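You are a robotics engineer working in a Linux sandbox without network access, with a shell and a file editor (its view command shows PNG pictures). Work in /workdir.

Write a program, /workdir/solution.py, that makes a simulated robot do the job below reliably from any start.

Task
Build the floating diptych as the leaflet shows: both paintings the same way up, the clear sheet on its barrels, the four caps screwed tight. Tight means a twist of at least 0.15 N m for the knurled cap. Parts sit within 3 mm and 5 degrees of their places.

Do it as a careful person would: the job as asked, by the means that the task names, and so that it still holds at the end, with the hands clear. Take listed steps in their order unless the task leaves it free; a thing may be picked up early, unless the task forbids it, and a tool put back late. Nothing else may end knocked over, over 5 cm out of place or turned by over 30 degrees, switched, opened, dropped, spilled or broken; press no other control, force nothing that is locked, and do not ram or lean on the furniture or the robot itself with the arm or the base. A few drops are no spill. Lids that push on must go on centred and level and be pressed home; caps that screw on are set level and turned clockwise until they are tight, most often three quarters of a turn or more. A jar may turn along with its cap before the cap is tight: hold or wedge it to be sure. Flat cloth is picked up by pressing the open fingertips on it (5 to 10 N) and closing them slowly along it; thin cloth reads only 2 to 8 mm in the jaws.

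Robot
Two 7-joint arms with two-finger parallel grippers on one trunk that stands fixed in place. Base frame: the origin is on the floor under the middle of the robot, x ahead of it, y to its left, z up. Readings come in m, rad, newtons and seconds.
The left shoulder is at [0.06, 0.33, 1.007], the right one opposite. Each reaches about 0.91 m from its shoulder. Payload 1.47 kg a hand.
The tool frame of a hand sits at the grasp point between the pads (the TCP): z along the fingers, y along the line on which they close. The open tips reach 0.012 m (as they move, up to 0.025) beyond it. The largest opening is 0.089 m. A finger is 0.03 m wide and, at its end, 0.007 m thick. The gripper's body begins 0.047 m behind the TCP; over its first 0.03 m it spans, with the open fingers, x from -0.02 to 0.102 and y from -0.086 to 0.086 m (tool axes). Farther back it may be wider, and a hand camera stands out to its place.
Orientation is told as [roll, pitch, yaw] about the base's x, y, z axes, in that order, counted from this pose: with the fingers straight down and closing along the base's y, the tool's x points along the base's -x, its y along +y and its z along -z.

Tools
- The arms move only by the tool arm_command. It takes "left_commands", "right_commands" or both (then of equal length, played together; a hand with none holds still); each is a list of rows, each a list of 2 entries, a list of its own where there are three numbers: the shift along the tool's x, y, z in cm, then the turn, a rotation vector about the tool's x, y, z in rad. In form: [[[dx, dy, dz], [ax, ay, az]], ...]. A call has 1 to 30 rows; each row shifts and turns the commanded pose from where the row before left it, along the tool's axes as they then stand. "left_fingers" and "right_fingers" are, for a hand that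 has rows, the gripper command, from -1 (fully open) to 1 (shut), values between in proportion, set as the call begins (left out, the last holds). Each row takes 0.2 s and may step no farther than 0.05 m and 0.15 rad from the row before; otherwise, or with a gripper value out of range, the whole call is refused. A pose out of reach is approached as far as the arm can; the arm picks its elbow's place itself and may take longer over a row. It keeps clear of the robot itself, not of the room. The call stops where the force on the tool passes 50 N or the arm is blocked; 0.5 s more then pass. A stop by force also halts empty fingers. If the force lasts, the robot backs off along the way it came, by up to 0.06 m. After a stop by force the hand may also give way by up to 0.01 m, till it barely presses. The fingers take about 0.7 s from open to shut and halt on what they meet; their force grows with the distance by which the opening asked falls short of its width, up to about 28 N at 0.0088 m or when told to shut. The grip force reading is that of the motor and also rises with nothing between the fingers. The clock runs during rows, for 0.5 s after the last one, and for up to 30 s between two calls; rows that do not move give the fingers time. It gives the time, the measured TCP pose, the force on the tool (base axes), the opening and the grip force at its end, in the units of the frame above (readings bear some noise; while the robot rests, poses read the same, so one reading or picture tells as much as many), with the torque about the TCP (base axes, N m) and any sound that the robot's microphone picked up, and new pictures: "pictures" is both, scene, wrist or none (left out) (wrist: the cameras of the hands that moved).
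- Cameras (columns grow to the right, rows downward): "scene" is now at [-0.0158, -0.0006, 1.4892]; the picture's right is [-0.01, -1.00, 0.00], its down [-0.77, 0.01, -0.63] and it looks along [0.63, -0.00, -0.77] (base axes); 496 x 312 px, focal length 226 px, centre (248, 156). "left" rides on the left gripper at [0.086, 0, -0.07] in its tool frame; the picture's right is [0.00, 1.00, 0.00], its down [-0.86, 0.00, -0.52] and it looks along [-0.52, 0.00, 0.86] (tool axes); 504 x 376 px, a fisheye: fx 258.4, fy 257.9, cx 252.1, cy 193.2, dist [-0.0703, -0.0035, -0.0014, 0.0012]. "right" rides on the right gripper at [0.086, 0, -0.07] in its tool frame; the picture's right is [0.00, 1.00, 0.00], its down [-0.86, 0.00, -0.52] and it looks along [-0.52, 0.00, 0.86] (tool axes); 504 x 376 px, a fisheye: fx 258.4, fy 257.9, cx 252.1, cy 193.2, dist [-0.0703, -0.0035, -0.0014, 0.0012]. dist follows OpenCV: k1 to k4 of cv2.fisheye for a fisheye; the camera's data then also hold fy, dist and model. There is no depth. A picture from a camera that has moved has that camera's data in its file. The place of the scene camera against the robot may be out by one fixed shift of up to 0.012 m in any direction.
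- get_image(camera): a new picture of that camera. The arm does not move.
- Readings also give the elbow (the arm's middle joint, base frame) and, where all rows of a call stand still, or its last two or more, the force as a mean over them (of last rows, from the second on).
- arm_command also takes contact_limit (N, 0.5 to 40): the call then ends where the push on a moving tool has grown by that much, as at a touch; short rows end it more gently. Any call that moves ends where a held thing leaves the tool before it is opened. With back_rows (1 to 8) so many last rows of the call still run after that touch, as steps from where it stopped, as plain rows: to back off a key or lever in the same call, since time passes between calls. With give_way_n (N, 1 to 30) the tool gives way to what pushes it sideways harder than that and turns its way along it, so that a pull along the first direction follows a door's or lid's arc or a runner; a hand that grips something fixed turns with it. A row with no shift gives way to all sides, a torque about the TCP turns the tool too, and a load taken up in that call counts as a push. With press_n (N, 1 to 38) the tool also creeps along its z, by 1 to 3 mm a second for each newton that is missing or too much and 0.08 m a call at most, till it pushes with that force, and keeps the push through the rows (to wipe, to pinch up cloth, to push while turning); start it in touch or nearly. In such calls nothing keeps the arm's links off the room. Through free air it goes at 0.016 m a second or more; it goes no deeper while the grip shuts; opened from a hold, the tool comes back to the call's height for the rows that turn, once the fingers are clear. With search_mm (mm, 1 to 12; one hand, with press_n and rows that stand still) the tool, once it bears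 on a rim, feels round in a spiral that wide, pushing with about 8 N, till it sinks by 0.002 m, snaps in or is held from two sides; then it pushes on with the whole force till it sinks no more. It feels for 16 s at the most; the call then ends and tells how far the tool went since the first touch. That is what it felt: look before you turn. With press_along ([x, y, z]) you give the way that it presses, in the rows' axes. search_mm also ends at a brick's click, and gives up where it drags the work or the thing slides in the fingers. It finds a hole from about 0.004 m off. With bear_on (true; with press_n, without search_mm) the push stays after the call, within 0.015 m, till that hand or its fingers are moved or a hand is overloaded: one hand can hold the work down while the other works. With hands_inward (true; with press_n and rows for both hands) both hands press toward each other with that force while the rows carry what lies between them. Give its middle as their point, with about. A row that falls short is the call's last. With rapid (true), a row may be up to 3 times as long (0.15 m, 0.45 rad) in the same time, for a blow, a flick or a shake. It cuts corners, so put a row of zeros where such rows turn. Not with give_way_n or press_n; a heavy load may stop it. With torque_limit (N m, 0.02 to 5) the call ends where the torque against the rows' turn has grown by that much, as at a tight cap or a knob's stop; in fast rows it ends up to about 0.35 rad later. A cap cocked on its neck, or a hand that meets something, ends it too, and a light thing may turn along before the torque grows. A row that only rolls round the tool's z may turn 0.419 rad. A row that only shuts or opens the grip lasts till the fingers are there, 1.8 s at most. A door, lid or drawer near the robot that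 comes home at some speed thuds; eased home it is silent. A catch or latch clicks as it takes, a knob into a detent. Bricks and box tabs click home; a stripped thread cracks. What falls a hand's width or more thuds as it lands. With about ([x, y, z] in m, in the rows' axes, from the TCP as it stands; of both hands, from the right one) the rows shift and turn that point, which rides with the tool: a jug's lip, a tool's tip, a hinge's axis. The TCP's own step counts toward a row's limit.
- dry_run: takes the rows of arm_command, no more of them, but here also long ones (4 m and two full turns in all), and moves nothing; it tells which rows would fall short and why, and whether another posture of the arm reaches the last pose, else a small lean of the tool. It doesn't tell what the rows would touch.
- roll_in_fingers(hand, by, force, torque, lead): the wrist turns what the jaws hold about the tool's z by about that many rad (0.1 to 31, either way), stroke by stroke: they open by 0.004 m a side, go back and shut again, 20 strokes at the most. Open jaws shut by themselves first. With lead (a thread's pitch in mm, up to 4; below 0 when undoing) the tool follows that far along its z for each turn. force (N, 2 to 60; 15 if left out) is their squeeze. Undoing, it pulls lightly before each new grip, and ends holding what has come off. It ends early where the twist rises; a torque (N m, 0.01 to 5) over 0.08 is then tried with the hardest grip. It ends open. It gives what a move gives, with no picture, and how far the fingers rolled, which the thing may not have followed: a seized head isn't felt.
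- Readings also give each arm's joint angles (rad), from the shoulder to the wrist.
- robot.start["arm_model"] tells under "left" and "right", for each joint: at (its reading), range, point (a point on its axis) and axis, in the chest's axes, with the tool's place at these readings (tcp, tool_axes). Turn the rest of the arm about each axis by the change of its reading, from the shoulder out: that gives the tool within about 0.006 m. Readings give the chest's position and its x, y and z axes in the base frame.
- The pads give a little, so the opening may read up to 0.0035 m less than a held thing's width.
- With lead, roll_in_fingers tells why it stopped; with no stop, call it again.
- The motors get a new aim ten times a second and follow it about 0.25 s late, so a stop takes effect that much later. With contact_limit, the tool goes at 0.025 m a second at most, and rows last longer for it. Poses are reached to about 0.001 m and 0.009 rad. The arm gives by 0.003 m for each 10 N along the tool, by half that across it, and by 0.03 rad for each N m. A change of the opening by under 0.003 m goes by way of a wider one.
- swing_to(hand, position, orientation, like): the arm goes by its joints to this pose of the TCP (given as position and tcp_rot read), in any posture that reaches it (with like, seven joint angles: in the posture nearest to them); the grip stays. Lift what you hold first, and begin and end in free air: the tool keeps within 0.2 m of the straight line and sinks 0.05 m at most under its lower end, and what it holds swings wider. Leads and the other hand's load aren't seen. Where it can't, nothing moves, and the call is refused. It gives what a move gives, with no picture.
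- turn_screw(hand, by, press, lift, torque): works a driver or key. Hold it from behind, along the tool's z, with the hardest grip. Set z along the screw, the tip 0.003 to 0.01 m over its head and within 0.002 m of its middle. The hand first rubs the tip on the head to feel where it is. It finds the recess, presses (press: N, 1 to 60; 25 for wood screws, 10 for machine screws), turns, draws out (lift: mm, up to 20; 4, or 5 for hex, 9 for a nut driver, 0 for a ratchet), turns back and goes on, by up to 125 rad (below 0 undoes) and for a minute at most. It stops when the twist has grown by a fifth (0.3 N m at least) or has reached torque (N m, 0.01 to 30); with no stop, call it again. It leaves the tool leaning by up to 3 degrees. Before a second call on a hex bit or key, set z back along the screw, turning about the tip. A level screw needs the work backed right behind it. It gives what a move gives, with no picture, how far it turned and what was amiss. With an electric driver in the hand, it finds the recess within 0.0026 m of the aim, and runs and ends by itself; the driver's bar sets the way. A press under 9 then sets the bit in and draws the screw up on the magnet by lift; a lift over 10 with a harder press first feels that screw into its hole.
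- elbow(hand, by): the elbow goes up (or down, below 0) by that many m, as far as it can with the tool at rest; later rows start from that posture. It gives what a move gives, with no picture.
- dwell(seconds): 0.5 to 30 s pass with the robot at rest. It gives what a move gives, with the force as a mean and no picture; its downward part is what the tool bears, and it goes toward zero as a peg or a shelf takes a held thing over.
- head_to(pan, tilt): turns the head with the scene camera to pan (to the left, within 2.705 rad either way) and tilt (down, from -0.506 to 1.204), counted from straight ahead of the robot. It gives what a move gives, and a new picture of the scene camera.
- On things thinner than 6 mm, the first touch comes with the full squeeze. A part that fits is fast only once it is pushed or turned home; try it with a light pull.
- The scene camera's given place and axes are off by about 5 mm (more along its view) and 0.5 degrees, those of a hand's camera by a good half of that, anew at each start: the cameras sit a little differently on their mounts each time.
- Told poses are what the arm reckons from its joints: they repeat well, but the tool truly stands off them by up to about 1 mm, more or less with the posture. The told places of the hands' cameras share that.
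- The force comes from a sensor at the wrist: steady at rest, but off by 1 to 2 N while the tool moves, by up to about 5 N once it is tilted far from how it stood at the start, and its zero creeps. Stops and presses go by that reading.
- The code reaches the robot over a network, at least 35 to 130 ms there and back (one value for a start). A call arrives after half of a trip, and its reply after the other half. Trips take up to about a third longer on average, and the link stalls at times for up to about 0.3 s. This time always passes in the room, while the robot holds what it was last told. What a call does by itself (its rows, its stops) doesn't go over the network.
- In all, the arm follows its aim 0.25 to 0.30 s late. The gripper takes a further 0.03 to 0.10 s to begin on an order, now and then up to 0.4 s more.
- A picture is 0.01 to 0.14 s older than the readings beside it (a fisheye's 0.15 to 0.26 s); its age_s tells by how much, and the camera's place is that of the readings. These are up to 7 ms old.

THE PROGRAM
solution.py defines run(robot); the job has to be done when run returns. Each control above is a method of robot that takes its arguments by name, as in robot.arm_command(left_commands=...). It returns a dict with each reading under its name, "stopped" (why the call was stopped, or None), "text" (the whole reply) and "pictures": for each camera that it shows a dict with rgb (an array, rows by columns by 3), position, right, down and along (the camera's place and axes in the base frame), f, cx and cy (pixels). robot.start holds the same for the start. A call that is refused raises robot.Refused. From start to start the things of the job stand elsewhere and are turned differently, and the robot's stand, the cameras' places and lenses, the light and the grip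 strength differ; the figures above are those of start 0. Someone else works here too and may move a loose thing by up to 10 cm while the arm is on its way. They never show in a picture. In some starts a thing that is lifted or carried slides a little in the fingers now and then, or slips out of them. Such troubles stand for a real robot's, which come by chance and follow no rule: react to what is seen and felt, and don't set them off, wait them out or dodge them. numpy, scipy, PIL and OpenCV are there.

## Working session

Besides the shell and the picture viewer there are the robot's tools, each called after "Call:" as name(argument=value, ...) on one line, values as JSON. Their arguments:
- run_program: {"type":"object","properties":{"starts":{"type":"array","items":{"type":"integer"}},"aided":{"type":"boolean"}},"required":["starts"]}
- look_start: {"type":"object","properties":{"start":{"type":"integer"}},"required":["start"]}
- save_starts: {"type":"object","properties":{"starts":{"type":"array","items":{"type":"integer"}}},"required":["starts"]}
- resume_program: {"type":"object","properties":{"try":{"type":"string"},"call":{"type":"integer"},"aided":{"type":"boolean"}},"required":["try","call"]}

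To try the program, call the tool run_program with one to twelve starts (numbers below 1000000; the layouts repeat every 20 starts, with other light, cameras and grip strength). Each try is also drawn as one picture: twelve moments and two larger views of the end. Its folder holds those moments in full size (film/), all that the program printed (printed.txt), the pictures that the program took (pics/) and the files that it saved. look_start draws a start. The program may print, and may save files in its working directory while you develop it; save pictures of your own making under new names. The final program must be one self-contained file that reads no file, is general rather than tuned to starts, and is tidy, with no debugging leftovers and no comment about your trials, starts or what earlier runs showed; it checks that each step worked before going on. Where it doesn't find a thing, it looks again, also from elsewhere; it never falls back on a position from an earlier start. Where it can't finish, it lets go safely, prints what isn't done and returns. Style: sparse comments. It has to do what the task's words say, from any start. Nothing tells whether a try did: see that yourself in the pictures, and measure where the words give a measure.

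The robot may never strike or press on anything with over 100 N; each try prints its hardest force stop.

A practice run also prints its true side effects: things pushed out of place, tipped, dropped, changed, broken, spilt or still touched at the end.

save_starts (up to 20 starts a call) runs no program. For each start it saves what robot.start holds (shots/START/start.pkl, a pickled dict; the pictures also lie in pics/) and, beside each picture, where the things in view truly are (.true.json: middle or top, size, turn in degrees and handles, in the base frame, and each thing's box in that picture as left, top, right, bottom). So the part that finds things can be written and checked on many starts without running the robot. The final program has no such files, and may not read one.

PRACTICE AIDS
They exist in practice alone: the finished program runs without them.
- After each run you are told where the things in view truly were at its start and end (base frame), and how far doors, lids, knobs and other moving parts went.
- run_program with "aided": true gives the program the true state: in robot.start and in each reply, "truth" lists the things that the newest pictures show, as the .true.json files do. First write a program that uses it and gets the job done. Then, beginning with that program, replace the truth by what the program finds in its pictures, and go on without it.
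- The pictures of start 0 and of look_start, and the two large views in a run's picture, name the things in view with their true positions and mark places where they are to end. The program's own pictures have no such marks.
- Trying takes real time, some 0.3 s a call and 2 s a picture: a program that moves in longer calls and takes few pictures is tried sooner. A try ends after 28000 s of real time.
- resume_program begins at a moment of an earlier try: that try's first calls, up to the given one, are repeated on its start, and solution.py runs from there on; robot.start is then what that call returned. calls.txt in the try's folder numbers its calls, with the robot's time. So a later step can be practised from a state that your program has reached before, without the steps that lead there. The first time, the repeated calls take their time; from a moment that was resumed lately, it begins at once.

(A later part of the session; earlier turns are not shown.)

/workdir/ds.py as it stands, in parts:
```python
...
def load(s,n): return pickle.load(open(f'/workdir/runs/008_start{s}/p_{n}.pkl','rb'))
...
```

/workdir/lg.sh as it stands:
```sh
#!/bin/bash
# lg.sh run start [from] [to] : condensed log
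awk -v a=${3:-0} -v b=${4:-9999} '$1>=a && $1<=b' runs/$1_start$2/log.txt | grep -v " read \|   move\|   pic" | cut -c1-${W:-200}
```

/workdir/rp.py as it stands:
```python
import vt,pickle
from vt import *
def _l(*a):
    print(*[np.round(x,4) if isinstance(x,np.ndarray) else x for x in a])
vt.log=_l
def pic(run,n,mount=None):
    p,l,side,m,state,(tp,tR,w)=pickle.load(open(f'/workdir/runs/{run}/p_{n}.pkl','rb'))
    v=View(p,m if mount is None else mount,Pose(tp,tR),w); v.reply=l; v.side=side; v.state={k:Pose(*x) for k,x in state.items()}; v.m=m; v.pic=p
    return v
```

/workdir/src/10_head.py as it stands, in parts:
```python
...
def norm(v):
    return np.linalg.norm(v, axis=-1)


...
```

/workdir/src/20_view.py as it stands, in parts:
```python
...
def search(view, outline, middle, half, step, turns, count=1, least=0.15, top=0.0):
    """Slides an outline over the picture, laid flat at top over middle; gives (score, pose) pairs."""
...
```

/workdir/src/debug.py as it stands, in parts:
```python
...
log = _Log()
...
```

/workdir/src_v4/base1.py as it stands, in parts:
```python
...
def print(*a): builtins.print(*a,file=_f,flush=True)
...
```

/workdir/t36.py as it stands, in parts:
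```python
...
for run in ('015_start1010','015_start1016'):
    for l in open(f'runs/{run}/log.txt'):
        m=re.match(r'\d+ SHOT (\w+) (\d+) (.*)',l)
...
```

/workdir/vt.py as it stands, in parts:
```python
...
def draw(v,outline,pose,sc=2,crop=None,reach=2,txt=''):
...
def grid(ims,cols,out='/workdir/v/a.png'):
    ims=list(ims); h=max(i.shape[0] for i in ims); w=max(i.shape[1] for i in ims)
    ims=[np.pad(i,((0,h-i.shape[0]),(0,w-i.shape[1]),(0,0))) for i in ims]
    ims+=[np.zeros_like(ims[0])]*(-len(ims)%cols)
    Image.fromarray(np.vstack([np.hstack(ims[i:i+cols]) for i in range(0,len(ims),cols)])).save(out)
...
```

```bash
cd /workdir; for a in "1020 112 119" "1020 141 144" "1020 396 400" "1020 440 444" "1020 483 487" "1032 320 325" "1038 414 419"; do set -- $a; echo "--- $a"; awk -v a=$2 -v b=$3 '$1>=a && $1<=b' runs/016_start$1/log.txt | grep -v "   pic\|==\|examine" | sed 's/ q ([^)]*)//; s/stopped in//; s/(right hand)//; s/the commanded pose.*//' | cut -c1-150; done
```

```text
--- 1020 112 119
113    move ((r [0.6952 -0.3249 0.8460] (-0.2 0 -1.4) 8 (1.3 1.7 -0.4) 0.036))  175.6 
114   is barrel [0.6967 -0.3247 0.7597] -0 0
114 read evening {'summer': -0.01, 'evening': 0.02}
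115    move ((r [0.6961 -0.3248 0.8072] (0.2 -0.1 0.8) 6 (1.1 1.6 -0.7) 0.036))  177.2 
116    move ((r [0.6960 -0.3249 0.7803] (0.1 -0.2 -0.1) 4 (1 1.6 0) 0.036)) {'contact_limit': 5} 179.7 
117    move ((r [0.6960 -0.3250 0.7804] (0 -0.1 0.1) 0 (0.9 1.5 -0.1) 0.0139))  181.3 
118    move ((r [0.6960 -0.3250 0.7804] (0 0 0) 0 (1.1 1.6 -0.2) 0.036))  183.2 
119    move ((r [0.6954 -0.3243 0.8473] (-0.6 0.7 0.4) 0 (1 1.7 -0.5) 0.036))  184.7 
119 MISHAP setting a barrel the fingers missed the barrel
119 plan barrel B [0.4634 -0.0539 0.7597] right 0.24 True lean/twist ([0.0000 -0.3000 0.0000] -0.6971) 0.036
--- 1020 141 144
141    move ((r [0.7134 -0.4909 0.7681] (0.1 0 0.1) 2 (0.1 0.4 0.1) 0.0189))  220.2 
142 grip rest [0.4653 0.1463 0.0001] 1 29 0.0189
143    move ((r [0.7137 -0.4905 0.8118] (0.3 0.4 -0.3) 2 (-0.2 0.5 -0.1) 0.0189))  221.7 
144    move ((r [0.7004 -0.1459 0.8475] (6.1 -77.5 -5.6) 182 (0.5 0.2 0) 0.0145))  225.4  row 16 : the held thing left the tool; the comm
144 MISHAP setting a barrel  row 16 : the held thing left the tool; 
--- 1020 396 400
396    move ((r [0.4962 -0.4632 0.7976] (-0.1 0.3 0.2) 4 (-0.6 2.7 -1) 0.0423))  637.9 
397    move ((r [0.4972 -0.4632 0.7717] (0.9 0.3 0.3) 3 (-0.3 2.8 -0.9) 0.0423)) {'contact_limit': 5} 640.4 
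398    move ((r [0.4971 -0.4632 0.7717] (-0.1 0 0) 2 (-0.5 2.4 -0.6) 0.0252))  642 
399 grip rest [0.2459 0.0237 -0.0000] 0.8 20 0.0252
400    move ((r [0.4966 -0.4633 0.8152] (-0.5 -0.1 -0.5) 1 (-0.3 2.6 -1.1) 0.0204))  644.4  row 3 : the held thing left the tool; the comma
400 MISHAP setting a cap the cap slipped out
--- 1020 440 444
440    move ((r [0.5096 -0.4706 0.7963] (-0.9 0.5 0.2) 4 (-0.8 1.8 -0.4) 0.0423))  802.5 
441    move ((r [0.5108 -0.4712 0.7696] (0.3 -0.1 -0.5) 5 (-1.1 1.5 -0.2) 0.0423)) {'contact_limit': 5} 805 
442    move ((r [0.5109 -0.4711 0.7696] (0.1 0.1 0) 0 (-0.8 1.5 -0.1) 0.0252))  806.6 
443    move ((r [0.5103 -0.4713 0.8137] (-0.6 -0.2 0.1) 0 (-1 1.7 -0.6) 0.0252))  807.9 
443 aside cap [0.6356 -0.1537 0.7583] True 0.52 ([1.1367 0.3847 -0.0000] 1.981)
444    move ((r [0.6410 -0.1680 0.8448] (0.8 -0.8 1.1) 4 (0.4 1.4 0.9) 0.0207))  812.6  row 16 : the held thing left the tool; the comm
444 MISHAP setting a cap  row 16 : the held thing left the tool; 
--- 1020 483 487
483   is cap [0.4333 -0.2197 0.7524] -0 0.6
483 read summer {'summer': -0.09, 'evening': 0.03}
483 read summer {'summer': -0.2, 'evening': 0.19}
484    move ((r [0.4328 -0.2199 0.8021] (-0.5 -0.2 0.4) 7 (-0.2 1.9 -0.3) 0.042))  967.9 
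485    move ((r [0.4331 -0.2195 0.7757] (-0.2 0.2 -0) 7 (-0.3 2 -0.4) 0.042)) {'contact_limit': 5} 970.4 
486    move ((r [0.4330 -0.2195 0.7757] (-0.1 0 0) 0 (-0.4 1.9 -0.4) 0.0252))  972.1 
487    move ((r [0.4333 -0.2199 0.8206] (0.3 -0.4 0.5) 7 (-0.5 1.8 -0.3) 0.0204))  974.2  row 3 : the held thing left the tool; the comma
487 MISHAP setting a cap the cap slipped out
--- 1032 320 325
320    move ((r [0.4437 0.0598 0.8041] (1 0.3 0) 7 (-0.3 -1.1 0.1) 0.042))  735.8 
321    move ((r [0.4421 0.0593 0.7787] (-0.6 -0.2 0.6) 4 (-0.3 -1.1 -0.3) 0.042)) {'contact_limit': 5} 738.2 
322    move ((r [0.4420 0.0592 0.7787] (-0.1 -0.1 0) 0 (-0.3 -1.4 -0.2) 0.0252))  740.1 
323 grip rest [-0.1528 0.2000 0.0000] 0.96 24 0.0252
324    move ((r [0.4416 0.0584 0.8471] (-0.4 -0.8 -0.9) 0 (-0.1 -1.3 -0.9) 0.0252))  741.9 
325    move ((r [0.5234 0.2018 0.8755] (-2.8 -6.4 -8.2) 8 (-0.4 -1 0.5) 0.0208))  744.5  row 10 : the held thing left the tool; the comm
325 MISHAP setting a cap  row 10 : the held thing left the tool; 
--- 1038 414 419
414    move ((r [0.6060 -0.3013 0.8036] (0.4 0.6 -0.4) 6 (-0.3 0 0.5) 0.0418))  982.9 
415    move ((r [0.6059 -0.3023 0.7779] (0.3 -0.4 -0.1) 4 (-0.4 0.5 0.8) 0.0418)) {'contact_limit': 5} 985.3 
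416    move ((r [0.6056 -0.3023 0.7778] (-0.3 0 -0.1) 9 (-0.5 0.3 0.7) 0.0251))  987 
417 grip rest [0.7319 0.2383 0.0001] 0.96 23 0.0251
418    move ((r [0.6054 -0.3023 0.8127] (-0.2 0 -0.2) 7 (-0.6 0.5 0.2) 0.0251))  988.3 
419    move ((r [0.4838 0.0124 0.8607] (6.9 -17.7 -22.1) 34 (1.5 -1.3 0.2) 0.0201))  992  row 16 : the held thing left the tool; the comm
419 MISHAP setting a cap  row 16 : the held thing left the tool; 
```

```bash
cd /workdir; cat > tru.py <<'E'
# tru.py run_start from to : changes of the true state as the logged pictures tell it
import sys,pickle,re,numpy as np
run,a,b=sys.argv[1],int(sys.argv[2]),int(sys.argv[3]); known=[]
for l in open(f'runs/{run}/log.txt'):
    m=re.match(r'(\d+)    pic (\d+)',l)
    if m and int(m[1])<=b:
        for t in pickle.load(open(f'runs/{run}/p_{m[2]}.pkl','rb'))[1].get('truth',[]):
            if not re.search('cap|barrel|painting|plaque',t['name']): continue
            if not any(k['name']==t['name'] and np.linalg.norm(np.subtract(k['centre'],t['centre']))<0.004 for k in known):
                known.append(t)
                if int(m[1])>=a: print(m[1],'pic',m[2],t['name'],t['centre'],'yaw',t['yaw'],'tilt',t.get('tilt'))
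E
echo 1027; python tru.py 016_start1027 130 200; W=170 ./lg.sh 016 1027 134 175 | grep -v "plaque \["| cut -c1-200 | head -24; echo 1020; python tru.py 016_start1020 115 860
```

```text
1027
138 pic 34 spacer barrel [0.43, -0.011, 0.758] yaw 129.0 tilt 90
147 pic 37 spacer barrel [0.496, 0.031, 0.835] yaw -54.0 tilt 0
153 pic 38 spacer barrel [0.495, 0.031, 0.778] yaw -54.0 tilt 0
162 pic 41 spacer barrel [0.375, 0.211, 0.836] yaw -130.0 tilt 1
170 pic 42 spacer barrel [0.375, 0.211, 0.778] yaw -129.0 tilt 0
134 FAULT 2 0.018 0.94 [0.4259 -0.0146 0.8291]
134 MISHAP setting a barrel injected drop
136 == setting a barrel
138 plan barrel B [0.4472 -0.2790 0.7599] right 0.01 True lean/twist ([0.0000 0.0000 -0.0000] 0.1305) 0.036
140 examine barrel ((B 1.05 0 1 40) (L 0.33 0 0.29 8) (L 0.37 0 0.32 9) (L 0.32 0 0.29 8) (L 0.51 0 0.46 13) (L 0.63 0 0.57 16) (L 0.45 0 0.39 11) (L 0.52 0 0.46 13) (L 0
140   is barrel [0.4481 -0.2780 0.7599] 0 0
144 grip rest [0.2123 -0.1131 0.0001] 1 28 0.0188
147 grip air [-0.0035 -0.0041 0.0272] 1 28 | [0.4694 -0.0016 -0.2868] [0.0001 -0.0108 0.0000] 1 29
147 stud [0.9107 0.3077 -0.0000] 0.94 34
150 probe [0.0000 0.0000] [0.9027 0.2485 0.3837]
153 seated? barrel [0.9245 0.3245 0.0000] [0.0000 0.0000 0.0000] 0.92 22
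153 == setting a barrel
153 plan barrel B [0.3016 0.1033 0.7599] right 0.01 True lean/twist ([-0.0000 0.0000 0.0000] -0.01502) 0.036
155 examine barrel ((B 1.04 0 1 40) (L 0.49 0 0.43 12) (L 0.44 0 0.39 11) (L 0.43 0 0.39 11) (L 0.3 0 0.25 7) (L 0.43 0 0.39 11) (L 0.43 0 0.39 11) (L 0.48 0 0.43 12) (L 
155   is barrel [0.3024 0.1045 0.7599] -0 0
159 grip rest [0.6096 -0.0485 0.0002] 1 30 0.0188
162 grip air [-0.1406 0.0136 0.0229] 1 30 | [0.4004 0.0207 -0.2668] [0.0007 -0.0184 0.0001] 1 30
162 stud [-0.1 1.6 -0.0] 0.89 32
165 probe [0.0000 0.0000] [0.2 -0.1 32.4]
166 probe [-0.7500 0.2500] [-0.6 1.0 32.5]
167 probe [-0.7500 -0.5000] [-0.8573 -0.4362 -0.4176]
170 seated? barrel [-0.7 1.3 0.0] [0.0000 0.0000 -0.0000] 0.92 22
170 == setting a barrel
172 examine barrel ((B 0.45 0 0.4 16) (B 0.33 0 0.28 11) (L 0.4 0 0.36 10) (L 0.59 0 0.54 15) (L 0.56 0 0.5 14) (L 0.49 0 0.43 12) (L 0.36 0 0.32 9) (L 0.34 0 0.29 8) (L 
1020
122 pic 32 spacer barrel [0.702, -0.239, 0.76] yaw 163.0 tilt 0
129 pic 34 spacer barrel [0.696, 0.109, 0.835] yaw 174.0 tilt 0
135 pic 35 spacer barrel [0.694, 0.11, 0.778] yaw 174.0 tilt 0
149 pic 38 spacer barrel [0.704, -0.26, 0.76] yaw 178.0 tilt 0
167 pic 41 spacer barrel [0.696, -0.117, 0.758] yaw 124.0 tilt 90
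177 pic 44 spacer barrel [0.695, -0.069, 0.838] yaw -167.0 tilt 1
186 pic 45 spacer barrel [0.695, -0.07, 0.778] yaw -166.0 tilt 0
203 pic 47 spacer barrel [0.759, -0.288, 0.758] yaw -83.0 tilt 90
218 pic 49 spacer barrel [0.635, -0.154, 0.758] yaw -163.0 tilt 90
236 pic 52 spacer barrel [0.577, -0.188, 0.758] yaw -164.0 tilt 90
253 pic 54 spacer barrel [0.666, -0.156, 0.76] yaw -165.0 tilt 180
260 pic 56 spacer barrel [0.575, 0.111, 0.836] yaw -120.0 tilt 180
270 pic 57 spacer barrel [0.574, 0.11, 0.778] yaw -122.0 tilt 180
358 pic 82 spacer barrel [0.573, -0.068, 0.836] yaw -150.0 tilt 179
365 pic 83 spacer barrel [0.575, -0.07, 0.778] yaw -150.0 tilt 180
404 pic 94 knurled cap [0.502, -0.481, 0.752] yaw 141.0 tilt 87
413 pic 97 knurled cap [0.696, 0.11, 0.861] yaw -48.0 tilt 0
420 pic 98 knurled cap [0.694, 0.11, 0.803] yaw -48.0 tilt 0
449 pic 103 knurled cap [0.628, -0.184, 0.756] yaw -123.0 tilt 0
459 pic 106 knurled cap [0.693, -0.067, 0.861] yaw -108.0 tilt 0
466 pic 107 knurled cap [0.694, -0.07, 0.803] yaw -108.0 tilt 0
492 pic 112 knurled cap [0.424, -0.206, 0.752] yaw -107.0 tilt 87
512 pic 115 knurled cap [0.454, -0.18, 0.756] yaw -64.0 tilt 0
530 pic 118 knurled cap [0.534, -0.015, 0.756] yaw -58.0 tilt 0
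545 pic 121 knurled cap [0.634, -0.154, 0.756] yaw -41.0 tilt 0
552 pic 123 knurled cap [0.576, 0.11, 0.861] yaw -14.0 tilt 0
559 pic 124 knurled cap [0.573, 0.11, 0.803] yaw -15.0 tilt 0
810 pic 218 knurled cap [0.63, -0.155, 0.756] yaw -139.0 tilt 0
824 pic 220 knurled cap [0.632, -0.128, 0.756] yaw -126.0 tilt 0
840 pic 223 knurled cap [0.594, -0.077, 0.8] yaw -171.0 tilt 0
```

```bash
cd /workdir; echo 1034; python tru.py 016_start1034 90 500; W=150 ./lg.sh 016 1034 92 200 | grep -v "plaque \[" | head -50; for s in 1023 1024; do python tru.py 016_start$s 70 140; done
```

```text
1034
96 pic 27 spacer barrel [0.534, -0.013, 0.776] yaw -100.0 tilt 90
105 pic 30 spacer barrel [0.597, 0.161, 0.837] yaw 43.0 tilt 0
115 pic 31 spacer barrel [0.595, 0.16, 0.778] yaw 43.0 tilt 0
124 pic 34 spacer barrel [0.593, -0.018, 0.836] yaw -62.0 tilt 0
131 pic 35 spacer barrel [0.596, -0.019, 0.778] yaw -62.0 tilt 0
144 pic 38 spacer barrel [0.535, -0.105, 0.76] yaw 115.0 tilt 0
151 pic 40 spacer barrel [0.476, 0.161, 0.836] yaw 145.0 tilt 0
158 pic 41 spacer barrel [0.476, 0.16, 0.778] yaw 148.0 tilt 0
173 pic 43 spacer barrel [0.538, -0.061, 0.758] yaw -137.0 tilt 90
464 pic 163 spacer barrel [0.557, -0.1, 0.758] yaw -1.0 tilt 90
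479 pic 165 spacer barrel [0.523, -0.133, 0.758] yaw 21.0 tilt 90
494 pic 167 spacer barrel [0.437, -0.132, 0.758] yaw -2.0 tilt 90
92 FAULT 1 0.019 0.99 [0.5188 -0.0100 0.8300]
92 MISHAP setting a barrel injected drop
94 == setting a barrel
96 plan barrel B [0.4698 -0.3366 0.7598] right 0.07 True lean/twist ([0.0388 -0.1449 0.0000] 0.3049) 0.036
98 examine barrel ((B 1.05 0 1 40) (L 0.37 0 0.32 9) (L 0.3 0 0.25 7) (L 0.47 0 0.43 12) (L 0.48 0 0.43 12) (L 0.49 0 0.43 12) (L 0.59 0 0.54 15) (L 0
98   is barrel [0.4702 -0.3360 0.7598] -0 0
102 grip rest [0.8759 -0.2625 0.0002] 1 28 0.0183
105 grip air [-0.1149 0.0383 0.0151] 0.75 21 | [0.3543 0.0448 -0.2075] [-0.0000 -0.0217 -0.0000] 0.75 21
105 stud [0.4698 -1.0473 0.0000] 0.89 31
108 probe [0.0000 0.0000] [0.2 -0.7 32.2]
109 probe [-0.2500 0.5000] [-0.7 1.0 32.6]
110 probe [0.5000 0.5000] [0.4 -0.3 32.0]
111 probe [-1.0000 -0.2500] [-0.2 1.0 32.4]
112 probe [-1.0000 -0.5000] [-0.7808 -0.7046 -0.4041]
115 seated? barrel [-0.2 -1.5 0.0] [-0.0000 0.0000 0.0000] 1 24
115 == setting a barrel
115 plan barrel B [0.7140 -0.2815 0.7508] right 0.02 True lean/twist ([-0.0000 0.0000 0.0000] -0.856) 0.036
117 examine barrel ((B 1.05 0 1 40) (L 0.51 0 0.46 13) (L 0.55 0 0.5 14) (L 0.58 0 0.54 15) (L 0.29 0 0.24 8) (L 0.26 0 0.21 7) (L 0.67 0 0.61 17) (L 
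117   is barrel [0.7141 -0.2810 0.7508] 0 0
121 grip rest [1.0402 -0.2602 0.0002] 1 29 0.0189
124 grip air [0.1694 -0.0936 0.0805] 1 29 | [0.6111 -0.0819 -0.1922] [0.0003 -0.0110 0.0000] 1 30
124 stud [0.2130 0.3232 -0.0000] 0.86 31
127 probe [0.0000 0.0000] [-0.3 0.7 32.3]
128 probe [0.2500 -0.5000] [0.5508 0.1532 -0.2074]
131 seated? barrel [0.8387 0.3589 0.0001] [-0.0000 0.0000 -0.0000] 0.92 22
131 == setting a barrel
131 plan barrel B [0.6415 -0.0204 0.7598] right 0.29 True lean/twist ([0.0000 -0.1500 0.0000] 2.625) 0.036
133 examine barrel ((B 1.06 0 1 40) (L 0.24 0 0.18 5) (L 0.38 0 0.32 9) (L 0.55 0 0.5 14) (L 0.42 0 0.38 13) (L 0.44 0 0.38 13) (L 0.41 0 0.35 12) (L 
133   is barrel [0.6407 -0.0205 0.7598] 0 0
137 grip rest [0.5817 -0.3844 -0.0000] 0.48 14 0.0189
137 MISHAP setting a barrel the barrel can't be made out in the fingers
137 aside barrel [0.5353 -0.1050 0.7598] False 0.53 ([-0.0642 0.1356 0.0000] 0)
142 == setting a barrel
142 plan barrel B [0.5359 -0.1047 0.7598] right 0.02 True lean/twist ([0.0000 -0.0000 0.0000] -0.2642) 0.036
144 examine barrel ((B 1.05 0 1 40) (L 0.15 0 0.11 3) (L 0.32 0 0.29 8) (L 0.48 0 0.43 12) (L 0.56 0 0.5 14) (L 0.49 0 0.43 12) (L 0.4 0 0.35 12) (L 0
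144   is barrel [0.5358 -0.1049 0.7598] -0 0
148 grip rest [1.2311 -0.2065 0.0003] 1 29 0.0189
151 grip air [-0.1798 -0.0337 0.0291] 1 29 | [0.5348 -0.0189 -0.3523] [0.0001 -0.0237 0.0000] 1 30
151 stud [-0.5951 -1.1511 0.0001] 0.83 30
154 probe [0.0000 0.0000] [0.5 0.5 32.5]
155 probe [-0.2500 -0.5000] [-0.3860 -1.1623 -0.1941]
158 seated? barrel [0.4 -1.8 0.0] [-0.0000 -0.0000 0.0000] 0.83 20
158 == setting a barrel
158 plan barrel L [0.5343 -0.0129 0.7763] right 3.62 False lean/twist ([-0.1471 0.0295 0.0000] 0.7403) 0.039
160 examine barrel ((B 0.28 0 0.23 9) (L 0.4 0 0.35 12) (L 0.42 0 0.38 13) (L 0.48 0 0.43 12) (L 0.41 0 0.36 10) (L 0.81 0 0.79 22) (L 1.01 0 0.96 27)
160   is barrel [0.5338 -0.0127 0.7763] -0.16 0
164 aside barrel [0.5353 -0.1050 0.7583] False 0.53 ([-0.0642 0.1356 0.0000] 0)
169 FAULT 2 0.022 0.37 [0.5355 -0.0654 0.8303]
169 MISHAP setting a barrel injected drop
171 == setting a barrel
79 pic 19 summer painting [0.428, -0.124, 0.767] yaw -178.0 tilt 13
97 pic 22 summer painting [0.439, -0.1, 0.784] yaw -167.0 tilt 41
80 pic 19 summer painting [0.42, -0.091, 0.756] yaw -6.0 tilt 0
```

```bash
cd /workdir; W=260 ./lg.sh 016 1024 75 110 | head -14; W=260 ./lg.sh 016 1023 92 125 | head -14; python - <<'E'
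from rp import *
grid([draw(pic(r,n),None,None,1,txt=r[-4:]) for r,n in (('016_start1024',19),('016_start1023',22),('016_start1027',34),('016_start1034',43))],2)
E
```

```text
75 FAULT 1 0.056 0.12 [0.4353 -0.0934 0.8270]
75 MISHAP setting the summer painting injected drop
77 == setting the summer painting
80 plaque [0.7305 0.6909 -0.0014] 0.0006 0.99 97
80 tumbled [0.4198 -0.0919 0.7546] 0.01 1 102
95 survey ((sP [0.4219 -0.0922 0.7565] 0.44) (eP [0.6932 -0.2749 0.7556] 0.38) (bB [0.5421 -0.2039 0.7600] 0.47) (bB [0.6486 -0.4155 0.7600] 0.46) (bB [0.5293 -0.3139 0.7600] 0.44) (bB [0.6544 -0.1714 0.7600] 0.38) (cC [0.5555 -0.2593 0.7560] 0.21) (cC [0.5643
98 examine summer ((P 1 0 1 102) (P 1 0 1 102) (P 1 0 1 102) (P 0.66 0.27 0.66 76) (P 1 0 1 102))
98   is painting [0.4212 -0.0911 0.7565] 1.47 0
92 FAULT 2 0.056 0.1 [0.4376 -0.0926 0.8340]
92 MISHAP setting the summer painting injected drop
94 == setting the summer painting
97 plaque [0.1247 -0.0515 -0.0028] 0.001 0.89 109
97 tumbled [0.3333 -0.0072 0.7558] 0.01 0.99 66
100 examine summer ((P 0.13 0 0.09 10) (P 0.35 0.07 0.35 40) (P 0.32 0.05 0.32 37))
100 tumbled [0.3856 -0.0561 0.7561] 0.19 0.43 53
100 plan summer P [0.3895 -0.4286 0.7517] right 0.47 True lean/twist ([-0.0000 0.0000 0.0000] 0.4908) 0.073
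103 examine summer ()
103 tumbled [0.4153 -0.4472 0.7375] 0.52 0.44 51
118 survey ((eP [0.3347 -0.0084 0.7564] 0.49) (bB [0.5267 -0.2863 0.7599] 0.46) (bB [0.2957 -0.3320 0.7599] 0.43) (bB [0.3011 -0.1336 0.7599] 0.39) (bL [0.4391 -0.4377 0.7494] 0.27) (cC [0.3096 -0.2828 0.7559] 0.18) (cC [0.3368 -0.4266 0.7511] 0.16) (cC [0.556
```

View /workdir/v/a.png

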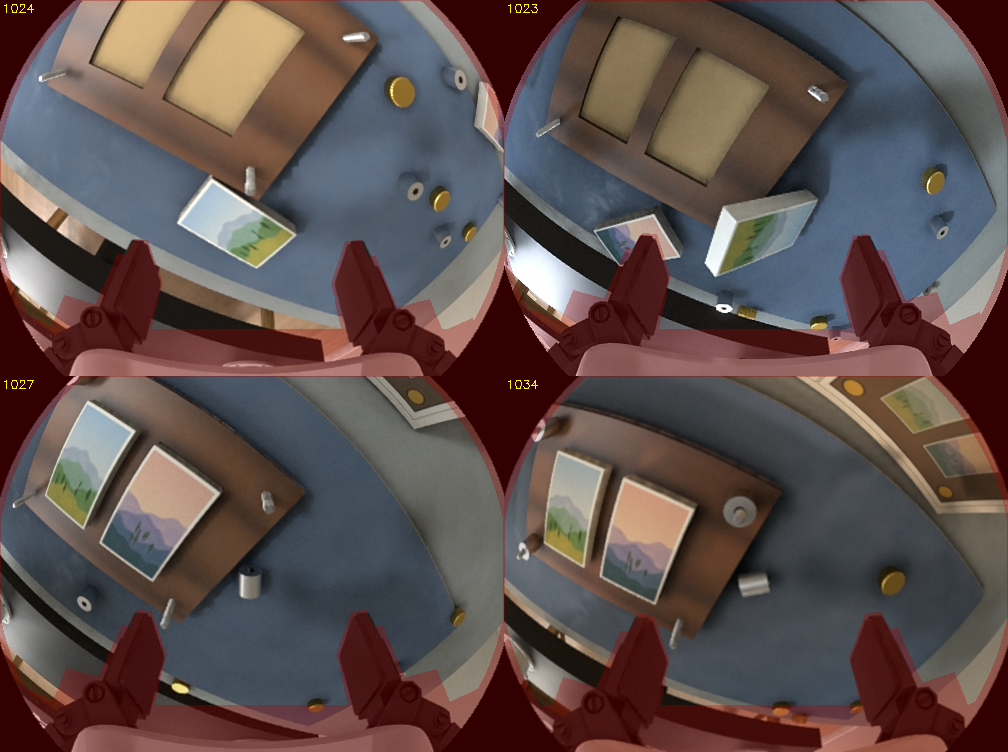

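```bash
cd /workdir && wc -l src/* && cat src/10_head.py src/20_view.py
```

```text
  183 src/10_head.py
  238 src/20_view.py
  192 src/30_shapes.py
  220 src/40_scene.py
  214 src/50_arm.py
  551 src/60_job.py
  190 src/70_sheet.py
   41 src/base0.py
  103 src/base1.py
   28 src/cam.py
   79 src/debug.py
 2039 total
"""Builds the floating diptych: paintings, spacer barrels, clear sheet, knurled caps.

Poses come from fitting the things' outlines to pictures of the hand cameras, whose mounts
are first calibrated on the plaque. One hand fetches each small part; both carry the sheet.
"""
import copy
import functools
import itertools
import math
from dataclasses import dataclass, replace
from typing import Callable

import cv2
import numpy as np
from scipy.ndimage import gaussian_filter, gaussian_filter1d, maximum_filter
from scipy.spatial.transform import Rotation

cv2.setNumThreads(1)

PI = math.pi
EX, EY, EZ = np.eye(3)

# The kit, in metres. Boxes are given by half sizes; the plaque's x points to the paintings' skies.
KIT = {"summer": 1, "evening": 1, "barrel": 4, "cap": 4}
PLAQUE = np.array([0.080, 0.110, 0.009])
BEVEL = 0.001
POCKET = np.array([0.046, 0.029, 0.002])
POCKET_Y = {"summer": 0.037, "evening": -0.037}
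STUDS = [np.array([x, y, 0.0]) for x in (0.06, -0.06) for y in (0.09, -0.09)]
STUD_R, STUD_HEIGHT = 0.0025, 0.033
CANVAS = np.array([0.045, 0.028, 0.0075])
BORDER = 0.002
SHEET = np.array([0.080, 0.110, 0.002])
SHEET_HEIGHT = 0.024
SHEET_RIM = np.array([0.001, 0.001, 0.0002])
BOARD = np.array([0.165, 0.440, 0.0045])
BARREL_R, BARREL_BORE, BARREL_H = 0.0095, 0.0033, 0.022
CAP_R, CAP_H = 0.0125, 0.014
THREAD_LENGTH, THREAD_LEAD_MM = 0.003, 0.8
LEAFLET_HALF_WIDTH, LEAFLET_HEIGHT, LEAFLET_DEPTH, LEAFLET_LEAN = 0.21, 0.265, 0.195, 0.48
TABLE_GUESS = 0.74

HAND_CAMERA = np.array([0.086, 0.0, -0.07])
FULL_OPENING = 0.0889
CRUISE, CARRY, HOVER = 0.07, 0.035, 0.058
LIGHT_SQUEEZE, SQUEEZE = 0.0045, 0.008
TIGHT = 0.22
BITE = 0.018
NOTCH = (BITE + 2 * SHEET[2]) / math.sqrt(2)


class Mishap(Exception):
    """A step went wrong and can be tried again."""


class Stuck(Exception):
    """The job can't be finished."""


# ---------------------------------------------------------------- geometry

def rot(vector):
    return cv2.Rodrigues(np.asarray(vector, float))[0]


def rotvec(matrix):
    return Rotation.from_matrix(matrix).as_rotvec()


def norm(v):
    return np.linalg.norm(v, axis=-1)


def unit(v):
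    return v / (norm(v)[..., None] + 1e-12)


def wrap(angle):
    return (angle + PI) % (2 * PI) - PI


def heading(v):
    return math.atan2(v[1], v[0])


def apart(a, b):
    return math.hypot(a[0] - b[0], a[1] - b[1])


def corners(half):
    return np.array(list(itertools.product((-1, 1), repeat=3))) * half


def turn_between(a, b):
    """The shortest rotation vector from one unit vector to another."""
    return unit(np.cross(a, b)) * math.acos(np.clip(a @ b, -1, 1))


def yaws(middle, count, step):
    return [rot(EZ * (middle + k * step)) for k in range(-count, count + 1)]


def tool_axes(facing, pitch=0.0):
    """Fingers down and the camera toward facing; pitch raises the camera's side."""
    return rot(EZ * facing) @ rot(-EY * pitch) @ np.diag([1.0, -1.0, -1.0])


@dataclass
class Pose:
    p: np.ndarray
    R: np.ndarray

    @staticmethod
    def flat(p, yaw=0.0):
        return Pose(np.array(p, float), rot(EZ * yaw))

    def __matmul__(self, other):
        return Pose(self.at(other.p), self.R @ other.R)

    def at(self, local):
        return self.p + np.asarray(local) @ self.R.T

    def local(self, points):
        return (np.asarray(points) - self.p) @ self.R

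    def inverse(self):
        return Pose(-self.p @ self.R, self.R.T)

    def moved(self, shift):
        return Pose(self.p + shift, self.R)

    def levelled(self):
        return Pose(self.p, rot(turn_between(self.R[:, 2], EZ)) @ self.R)

    def toward(self, other, share):
        return Pose(self.p + share * (other.p - self.p), self.R @ rot(share * rotvec(self.R.T @ other.R)))

    def angle_to(self, other):
        return float(norm(rotvec(self.R.T @ other.R)))

    @property
    def yaw(self):
        return heading(self.R[:, 0])

    @property
    def tilt(self):
        return math.acos(min(1.0, abs(self.R[2, 2])))


def solid(pose, half, round_=False):
    """A box, or a cylinder along z, as a function that gives the distance of points from it."""
    def distance(points):
        q = np.abs(pose.local(points))
        beyond = np.stack([norm(q[..., :2]), q[..., 2]], -1) - half[1:] if round_ else q - half
        return norm(np.maximum(beyond, 0)) + np.minimum(beyond.max(-1), 0)
    return distance


def fingertip(width):
    """How far the fingertips reach beyond the TCP at this opening."""
    return float(np.interp(width, [0, 0.012, 0.025, 0.04, 0.056, 0.07, 0.089],
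                           [0.0245, 0.0254, 0.0254, 0.0245, 0.022, 0.0189, 0.0124]))


def finger_blocks(width):
    """The fingers and their links as (low, high) corners in tool axes."""
    tip, half = fingertip(width), width / 2
    return [(np.minimum(a, b), np.maximum(a, b)) for s in (-1, 1) for a, b in (
        ([-0.015, s * half, tip - 0.012], [0.015, s * (half + 0.0075), tip]),
        ([-0.016, s * half, tip - 0.05], [0.016, s * (half + 0.011), tip - 0.012]),
        ([-0.018, s * half, tip - 0.07], [0.018, s * (half + 0.026), tip - 0.042]),
        ([-0.018, s * half, -0.085], [0.018, s * (half + 0.046), tip - 0.06]))]


@functools.lru_cache(maxsize=None)
def hand_points(*widths):
    """Points that fill the hand, with its fingers at these openings, in tool axes."""
    blocks = [(low, high, 0.012 if high[2] > -0.02 else 0.025) for w in widths for low, high in finger_blocks(w)]
    blocks += [([-0.022, -0.046, -0.15], [0.04, 0.046, -0.047], 0.035),
               ([0.04, -0.025, -0.105], [0.104, 0.025, -0.047], 0.025),
               ([-0.042, -0.042, -0.30], [0.042, 0.042, -0.12], 0.045)]
    return np.array([point for low, high, step in blocks for point in itertools.product(
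        *(np.linspace(a, b, math.ceil((b - a) / step) + 1) for a, b in zip(low, high)))])


# ---------------------------------------------------------------- pictures

class View:
    """A picture with its camera. The mount is the camera's true offset from its told pose."""

    def __init__(self, picture, mount=None, tool=None, width=None):
        self.image = picture["rgb"].astype(np.float32)
        u, _, vt = np.linalg.svd(np.array([picture[k] for k in ("right", "down", "along")], float).T)
        self.told = Pose(np.array(picture["position"], float) if tool is None else tool.at(HAND_CAMERA), u @ vt)
        self.focal = np.array([picture["f"], picture.get("fy", picture["f"])])
        self.centre = np.array([picture["cx"], picture["cy"]]) - 0.5
        self.dist = picture.get("dist")
        self.tool, self.width = tool, width
        self.set_mount(np.zeros(6) if mount is None else mount)
        self.clear = np.ones(self.image.shape[:2], np.uint8)
        if tool is not None:
            self.hide_hand()
        self.clear[[0, -1], :] = self.clear[:, [0, -1]] = 0

    def set_mount(self, mount):
        self.eye = self.told @ Pose(mount[:3], rot(mount[3:]))

    def hide_hand(self):
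        rows, columns = np.indices(self.clear.shape)
        self.clear[np.hypot(columns - self.centre[0], rows - self.centre[1]) > 0.99 * self.focal[0]] = 0
        self.clear[int(self.centre[1] + 0.53 * self.focal[1]):] = 0
        for low, high in finger_blocks(self.width):
            self.hide(self.tool.at((low + high) / 2 + corners((high - low) / 2)))

    def hide(self, points):
        """Leaves out the part of the picture that the hull of these points covers."""
        hull = cv2.convexHull(np.clip(self.project(points), -2000, 2000).round().astype(np.int32))
        cv2.fillConvexPoly(self.clear, hull, 0)

    def without(self, hulls):
        view = copy.copy(self)
        view.clear = self.clear.copy()
        for points in hulls:
            view.hide(points)
        return view

    def project(self, points):
        q = self.eye.local(points)
        if self.dist is None:
            return q[..., :2] / np.maximum(q[..., 2:], 1e-3) * self.focal + self.centre
        radius = np.hypot(q[..., 0], q[..., 1]) + 1e-12
        angle = np.minimum(np.arctan2(radius, q[..., 2]), 1.6)
        bent = angle * np.polyval([*self.dist[::-1], 1], angle ** 2)
        return q[..., :2] * (bent / radius)[..., None] * self.focal + self.centre

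    def slide(self, point, z):
        """The point at height z that lies on the same line of sight."""
        ray = np.asarray(point) - self.eye.p
        return self.eye.p + ray * (z - self.eye.p[2]) / ray[..., 2:]

    def sample(self, uv):
        """Colours at these pixel places (an array of rows), and whether each is unhidden."""
        uv = uv.astype(np.float32)
        return (cv2.remap(self.image, uv, None, cv2.INTER_LINEAR),
                cv2.remap(self.clear, uv, None, cv2.INTER_NEAREST) > 0)

    def laid_flat(self, middle, half_count, step):
        """The picture on the level plane through middle; rows run along x and columns along y."""
        x, y = (np.arange(-n, n + 1) * step for n in half_count)
        uv = self.project(middle + np.stack(np.broadcast_arrays(x[:, None], y, 0.0), -1))
        colours, clear = self.sample(cv2.resize(uv, None, fx=2, fy=2))
        clear = cv2.erode(clear.astype(np.float32), np.ones((5, 5)))[::2, ::2]
        return cv2.resize(colours, uv.shape[1::-1], interpolation=cv2.INTER_AREA), clear


# ---------------------------------------------------------------- fitting outlines

LIGHT = np.array([0.3, 0.5, 0.2])
WARM = np.array([1.0, 0.0, -1.0])
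GOLD = np.array([0.5, 0.5, -1.0])
GREEN = np.array([-0.6, 1.4, -0.6])


def edge(points, along, outward, tint):
    """Outline samples: place, direction, the side on which the tint falls off, and the tint."""
    return np.stack(np.broadcast_arrays(points, along, outward, tint), 1)


def sides(half):
    """A rectangle's sides as (outward normal, its distance, direction, half length)."""
    return [(s * n, half[i], t, half[1 - i]) for i, (n, t) in enumerate(((EX, EY), (EY, EX))) for s in (-1, 1)]


def line(middle, along, half, outward, tint, spacing):
    steps = np.linspace(-half, half, max(2, round(2 * half / spacing) + 1))
    return edge(middle + steps[:, None] * along, along, outward, tint)


def ring(centre, radius, tint, count, dark_inside=False):
    angle = np.arange(count) * 2 * PI / count
    out = np.stack([np.cos(angle), np.sin(angle), 0 * angle], 1)
    return edge(centre + radius * out, np.cross(EZ, out), -out if dark_inside else out, tint)


def turned_outline(eye, profile, tint, count):
    """The silhouette of a round part, from the (radius, height) corners of its profile."""
    sight = unit(eye)
    u = unit(np.cross(sight, EZ + [1e-3, 2e-3, 0]))
    angle = np.arange(72) * PI / 36
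    out = np.stack([np.cos(angle), np.sin(angle), 0 * angle], 1)
    rims = np.concatenate([radius * out + height * EZ for radius, height in profile])
    flat = (rims - eye) @ np.stack([u, np.cross(sight, u)], 1) / ((eye - rims) @ sight)[:, None]
    order = cv2.convexHull((flat * 1e3).astype(np.float32), returnPoints=False).ravel()
    order = np.r_[order, order[0]]
    run = np.r_[0, np.cumsum(norm(np.diff(flat[order], axis=0)))]
    points = np.stack([np.interp(np.arange(count) * run[-1] / count, run, c) for c in rims[order].T], 1)
    along = np.roll(points, -1, 0) - np.roll(points, 1, 0)
    return [edge(points, unit(along), unit(points), tint)]


@dataclass
class Fit:
    pose: Pose
    share: float
    count: int
    error: np.ndarray
    mount: np.ndarray = None

    def good(self, share=0.6, count=12):
        return self.share >= share and self.count >= count

    def support(self):
        return self.share * self.count


def find_edges(view, pose, outline, reach):
    """Looks across each outline sample for the strongest edge within reach pixels."""
    samples = np.concatenate(outline(pose.local(view.eye.p)))
    local, tint = samples[:, 0], samples[:, 3]
    uv = view.project(pose.at(local))
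    along = unit(view.project(pose.at(local + 1e-4 * samples[:, 1])) - uv)
    normal = along[:, ::-1] * [1, -1]
    normal *= np.sign(((view.project(pose.at(local + 1e-4 * samples[:, 2])) - uv) * normal).sum(1))[:, None]
    steps = np.arange(-reach - 2, reach + 2.01, 0.5)
    across = uv[:, None] + steps[:, None] * normal[:, None]
    colours, clear = zip(*(view.sample(across + k * along[:, None]) for k in (-1, 0, 1)))
    colours, clear = np.mean(colours, 0), clear[1]
    slope = -gaussian_filter1d(colours, 1.5, axis=1, order=1, mode="nearest") * 2
    fall = (slope * tint[:, None]).sum(-1) / (colours.mean((1, 2))[:, None] + 25)
    peak = np.zeros_like(clear)
    peak[:, 1:-1] = (fall[:, 1:-1] >= fall[:, :-2]) & (fall[:, 1:-1] > fall[:, 2:])
    merit = np.minimum(fall, 0.12) * np.exp(-0.5 * (steps / reach) ** 2) * (peak & clear & (np.abs(steps) <= reach))
    rows, best = np.arange(len(uv)), np.clip(np.argmax(merit, 1), 1, len(steps) - 2)
    before, at, after = (fall[rows, best + k] for k in (-1, 0, 1))
    offset = steps[best] + 0.25 * (before - after) / np.minimum(before - 2 * at + after, -1e-9)
    weight = np.clip((at - 0.008) / 0.03, 0, 1) * (merit[rows, best] > 0)
    usable = clear[:, np.abs(steps) <= 2.5].all(1)
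    found = uv + np.clip(offset, -reach, reach)[:, None] * normal
    return local[usable], normal[usable], found[usable], weight[usable]


def fit(views, outline, start, spread, reaches=(6, 3, 2), axes=np.eye(3), mount=None, blur=0.25):
    """Fits a pose to the pictures, within the spread (shift, then turn) about the start.

    With a mount given, the camera's mount is fitted as well. A last unknown takes up the
    blur that widens bright shapes.
    """
    prior = np.r_[spread, blur, [0.005] * 3 + [0.01] * 3 if mount is not None else []]
    x, pose = np.zeros(len(prior)), start
    weight = residual = np.zeros(0)
    normal_matrix = np.diag(prior ** -2)
    for reach in reaches:
        seen = [find_edges(view, pose, outline, reach) for view in views]
        if sum(len(s[0]) for s in seen) < 4:
            return Fit(start, 0.0, 0, prior[:6], mount)
        for _ in range(4):
            rows, residual = [], []
            for view, (local, normal, found, _) in zip(views, seen):
                points = pose.at(local)
                uv = view.project(points)
                g = np.stack([((view.project(points + 1e-5 * e) - uv) * normal).sum(1) for e in np.eye(3)], 1) / 1e-5
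                row = [g @ axes, np.cross(points - pose.p, g) @ axes, np.ones((len(g), 1))]
                if mount is not None:
                    row += [-g @ view.eye.R, -np.cross(points - view.eye.p, g) @ view.eye.R]
                rows.append(np.hstack(row))
                residual.append(((found - uv) * normal).sum(1) - x[6])
            jacobian, residual = np.vstack(rows), np.concatenate(residual)
            weight = np.concatenate([s[3] for s in seen])
            robust = weight / (1 + (residual / (0.22 * reach)) ** 2) / 0.5 ** 2
            normal_matrix = jacobian.T @ (jacobian * robust[:, None]) + np.diag(prior ** -2)
            x += np.linalg.solve(normal_matrix, jacobian.T @ (robust * residual) - x / prior ** 2)
            pose = Pose(start.p + axes @ x[:3], rot(axes @ x[3:6]) @ start.R)
            if mount is not None:
                for view in views:
                    view.set_mount(mount + x[7:])
    agree = (np.abs(residual) < 0.9) & (weight > 0.15)
    error = np.sqrt(np.diag(np.linalg.inv(normal_matrix)))[:6]
    return Fit(pose, float(agree.mean()), int(agree.sum()), error, None if mount is None else mount + x[7:])


def level_spread(shift, height, turn):
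    return [shift, shift, height, 1e-5, 1e-5, turn]


def search(view, outline, middle, half, step, turns, count=1, least=0.15, top=0.0):
    """Slides an outline over the picture, laid flat at top over middle; gives (score, pose) pairs."""
    shapes, level = [], middle + EZ * top
    for turn in turns:
        pose = Pose(middle, turn)
        samples = np.concatenate(outline(pose.local(view.eye.p)))
        points = pose.at(samples[:, 0])
        flat = view.slide(points, level[2])
        along, outward = (view.slide(points + 1e-4 * samples[:, k] @ pose.R.T, level[2]) - flat for k in (1, 2))
        normal = np.cross(along, EZ)
        normal *= np.sign((normal * outward).sum(1))[:, None]
        sector = np.round(np.arctan2(normal[:, 1], normal[:, 0]) * 8 / PI).astype(int) % 16
        shapes.append((np.round((flat - middle)[:, :2] / step).astype(int), sector, samples[:, 3]))
    margin = np.max([np.abs(offsets).max(0) for offsets, _, _ in shapes], 0)
    inner = np.round(np.broadcast_to(half, 2) / step).astype(int)
    colours, clear = view.laid_flat(level, inner + margin, step)
    slopes = np.stack(np.gradient(colours, axis=(0, 1)), 2) / (colours.mean(-1) + 25)[..., None, None]
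    slopes *= clear[..., None, None]
    responses, size = {}, 2 * inner + 1
    best, best_turn = np.full(size, -1.0, np.float32), np.zeros(size, int)
    for index, shape in enumerate(shapes):
        total, seen = np.zeros((2, *size), np.float32)
        for offset, sector, tint in zip(*shape):
            key = sector, tuple(tint)
            if key not in responses:
                fall = -(slopes[:, :, 0] * math.cos(sector * PI / 8) + slopes[:, :, 1] * math.sin(sector * PI / 8))
                fall = fall @ tint
                responses[key] = (fall / (np.abs(fall) + 0.03)).astype(np.float32)
            window = tuple(slice(a, a + n) for a, n in zip(offset + margin, size))
            total += responses[key][window]
            seen += clear[window]
        score = total / np.maximum(seen, 0.7 * len(shape[0]))
        best_turn[score > best] = index
        best = np.maximum(best, score)
    tops = np.argwhere((best >= maximum_filter(best, int(margin.min()) | 1)) & (best > least))
    tops = sorted(map(tuple, tops), key=lambda at: -best[at])[:count]
    return [(float(best[at]), Pose(middle + np.r_[(at - inner) * step, 0], turns[best_turn[at]])) for at in tops]
```

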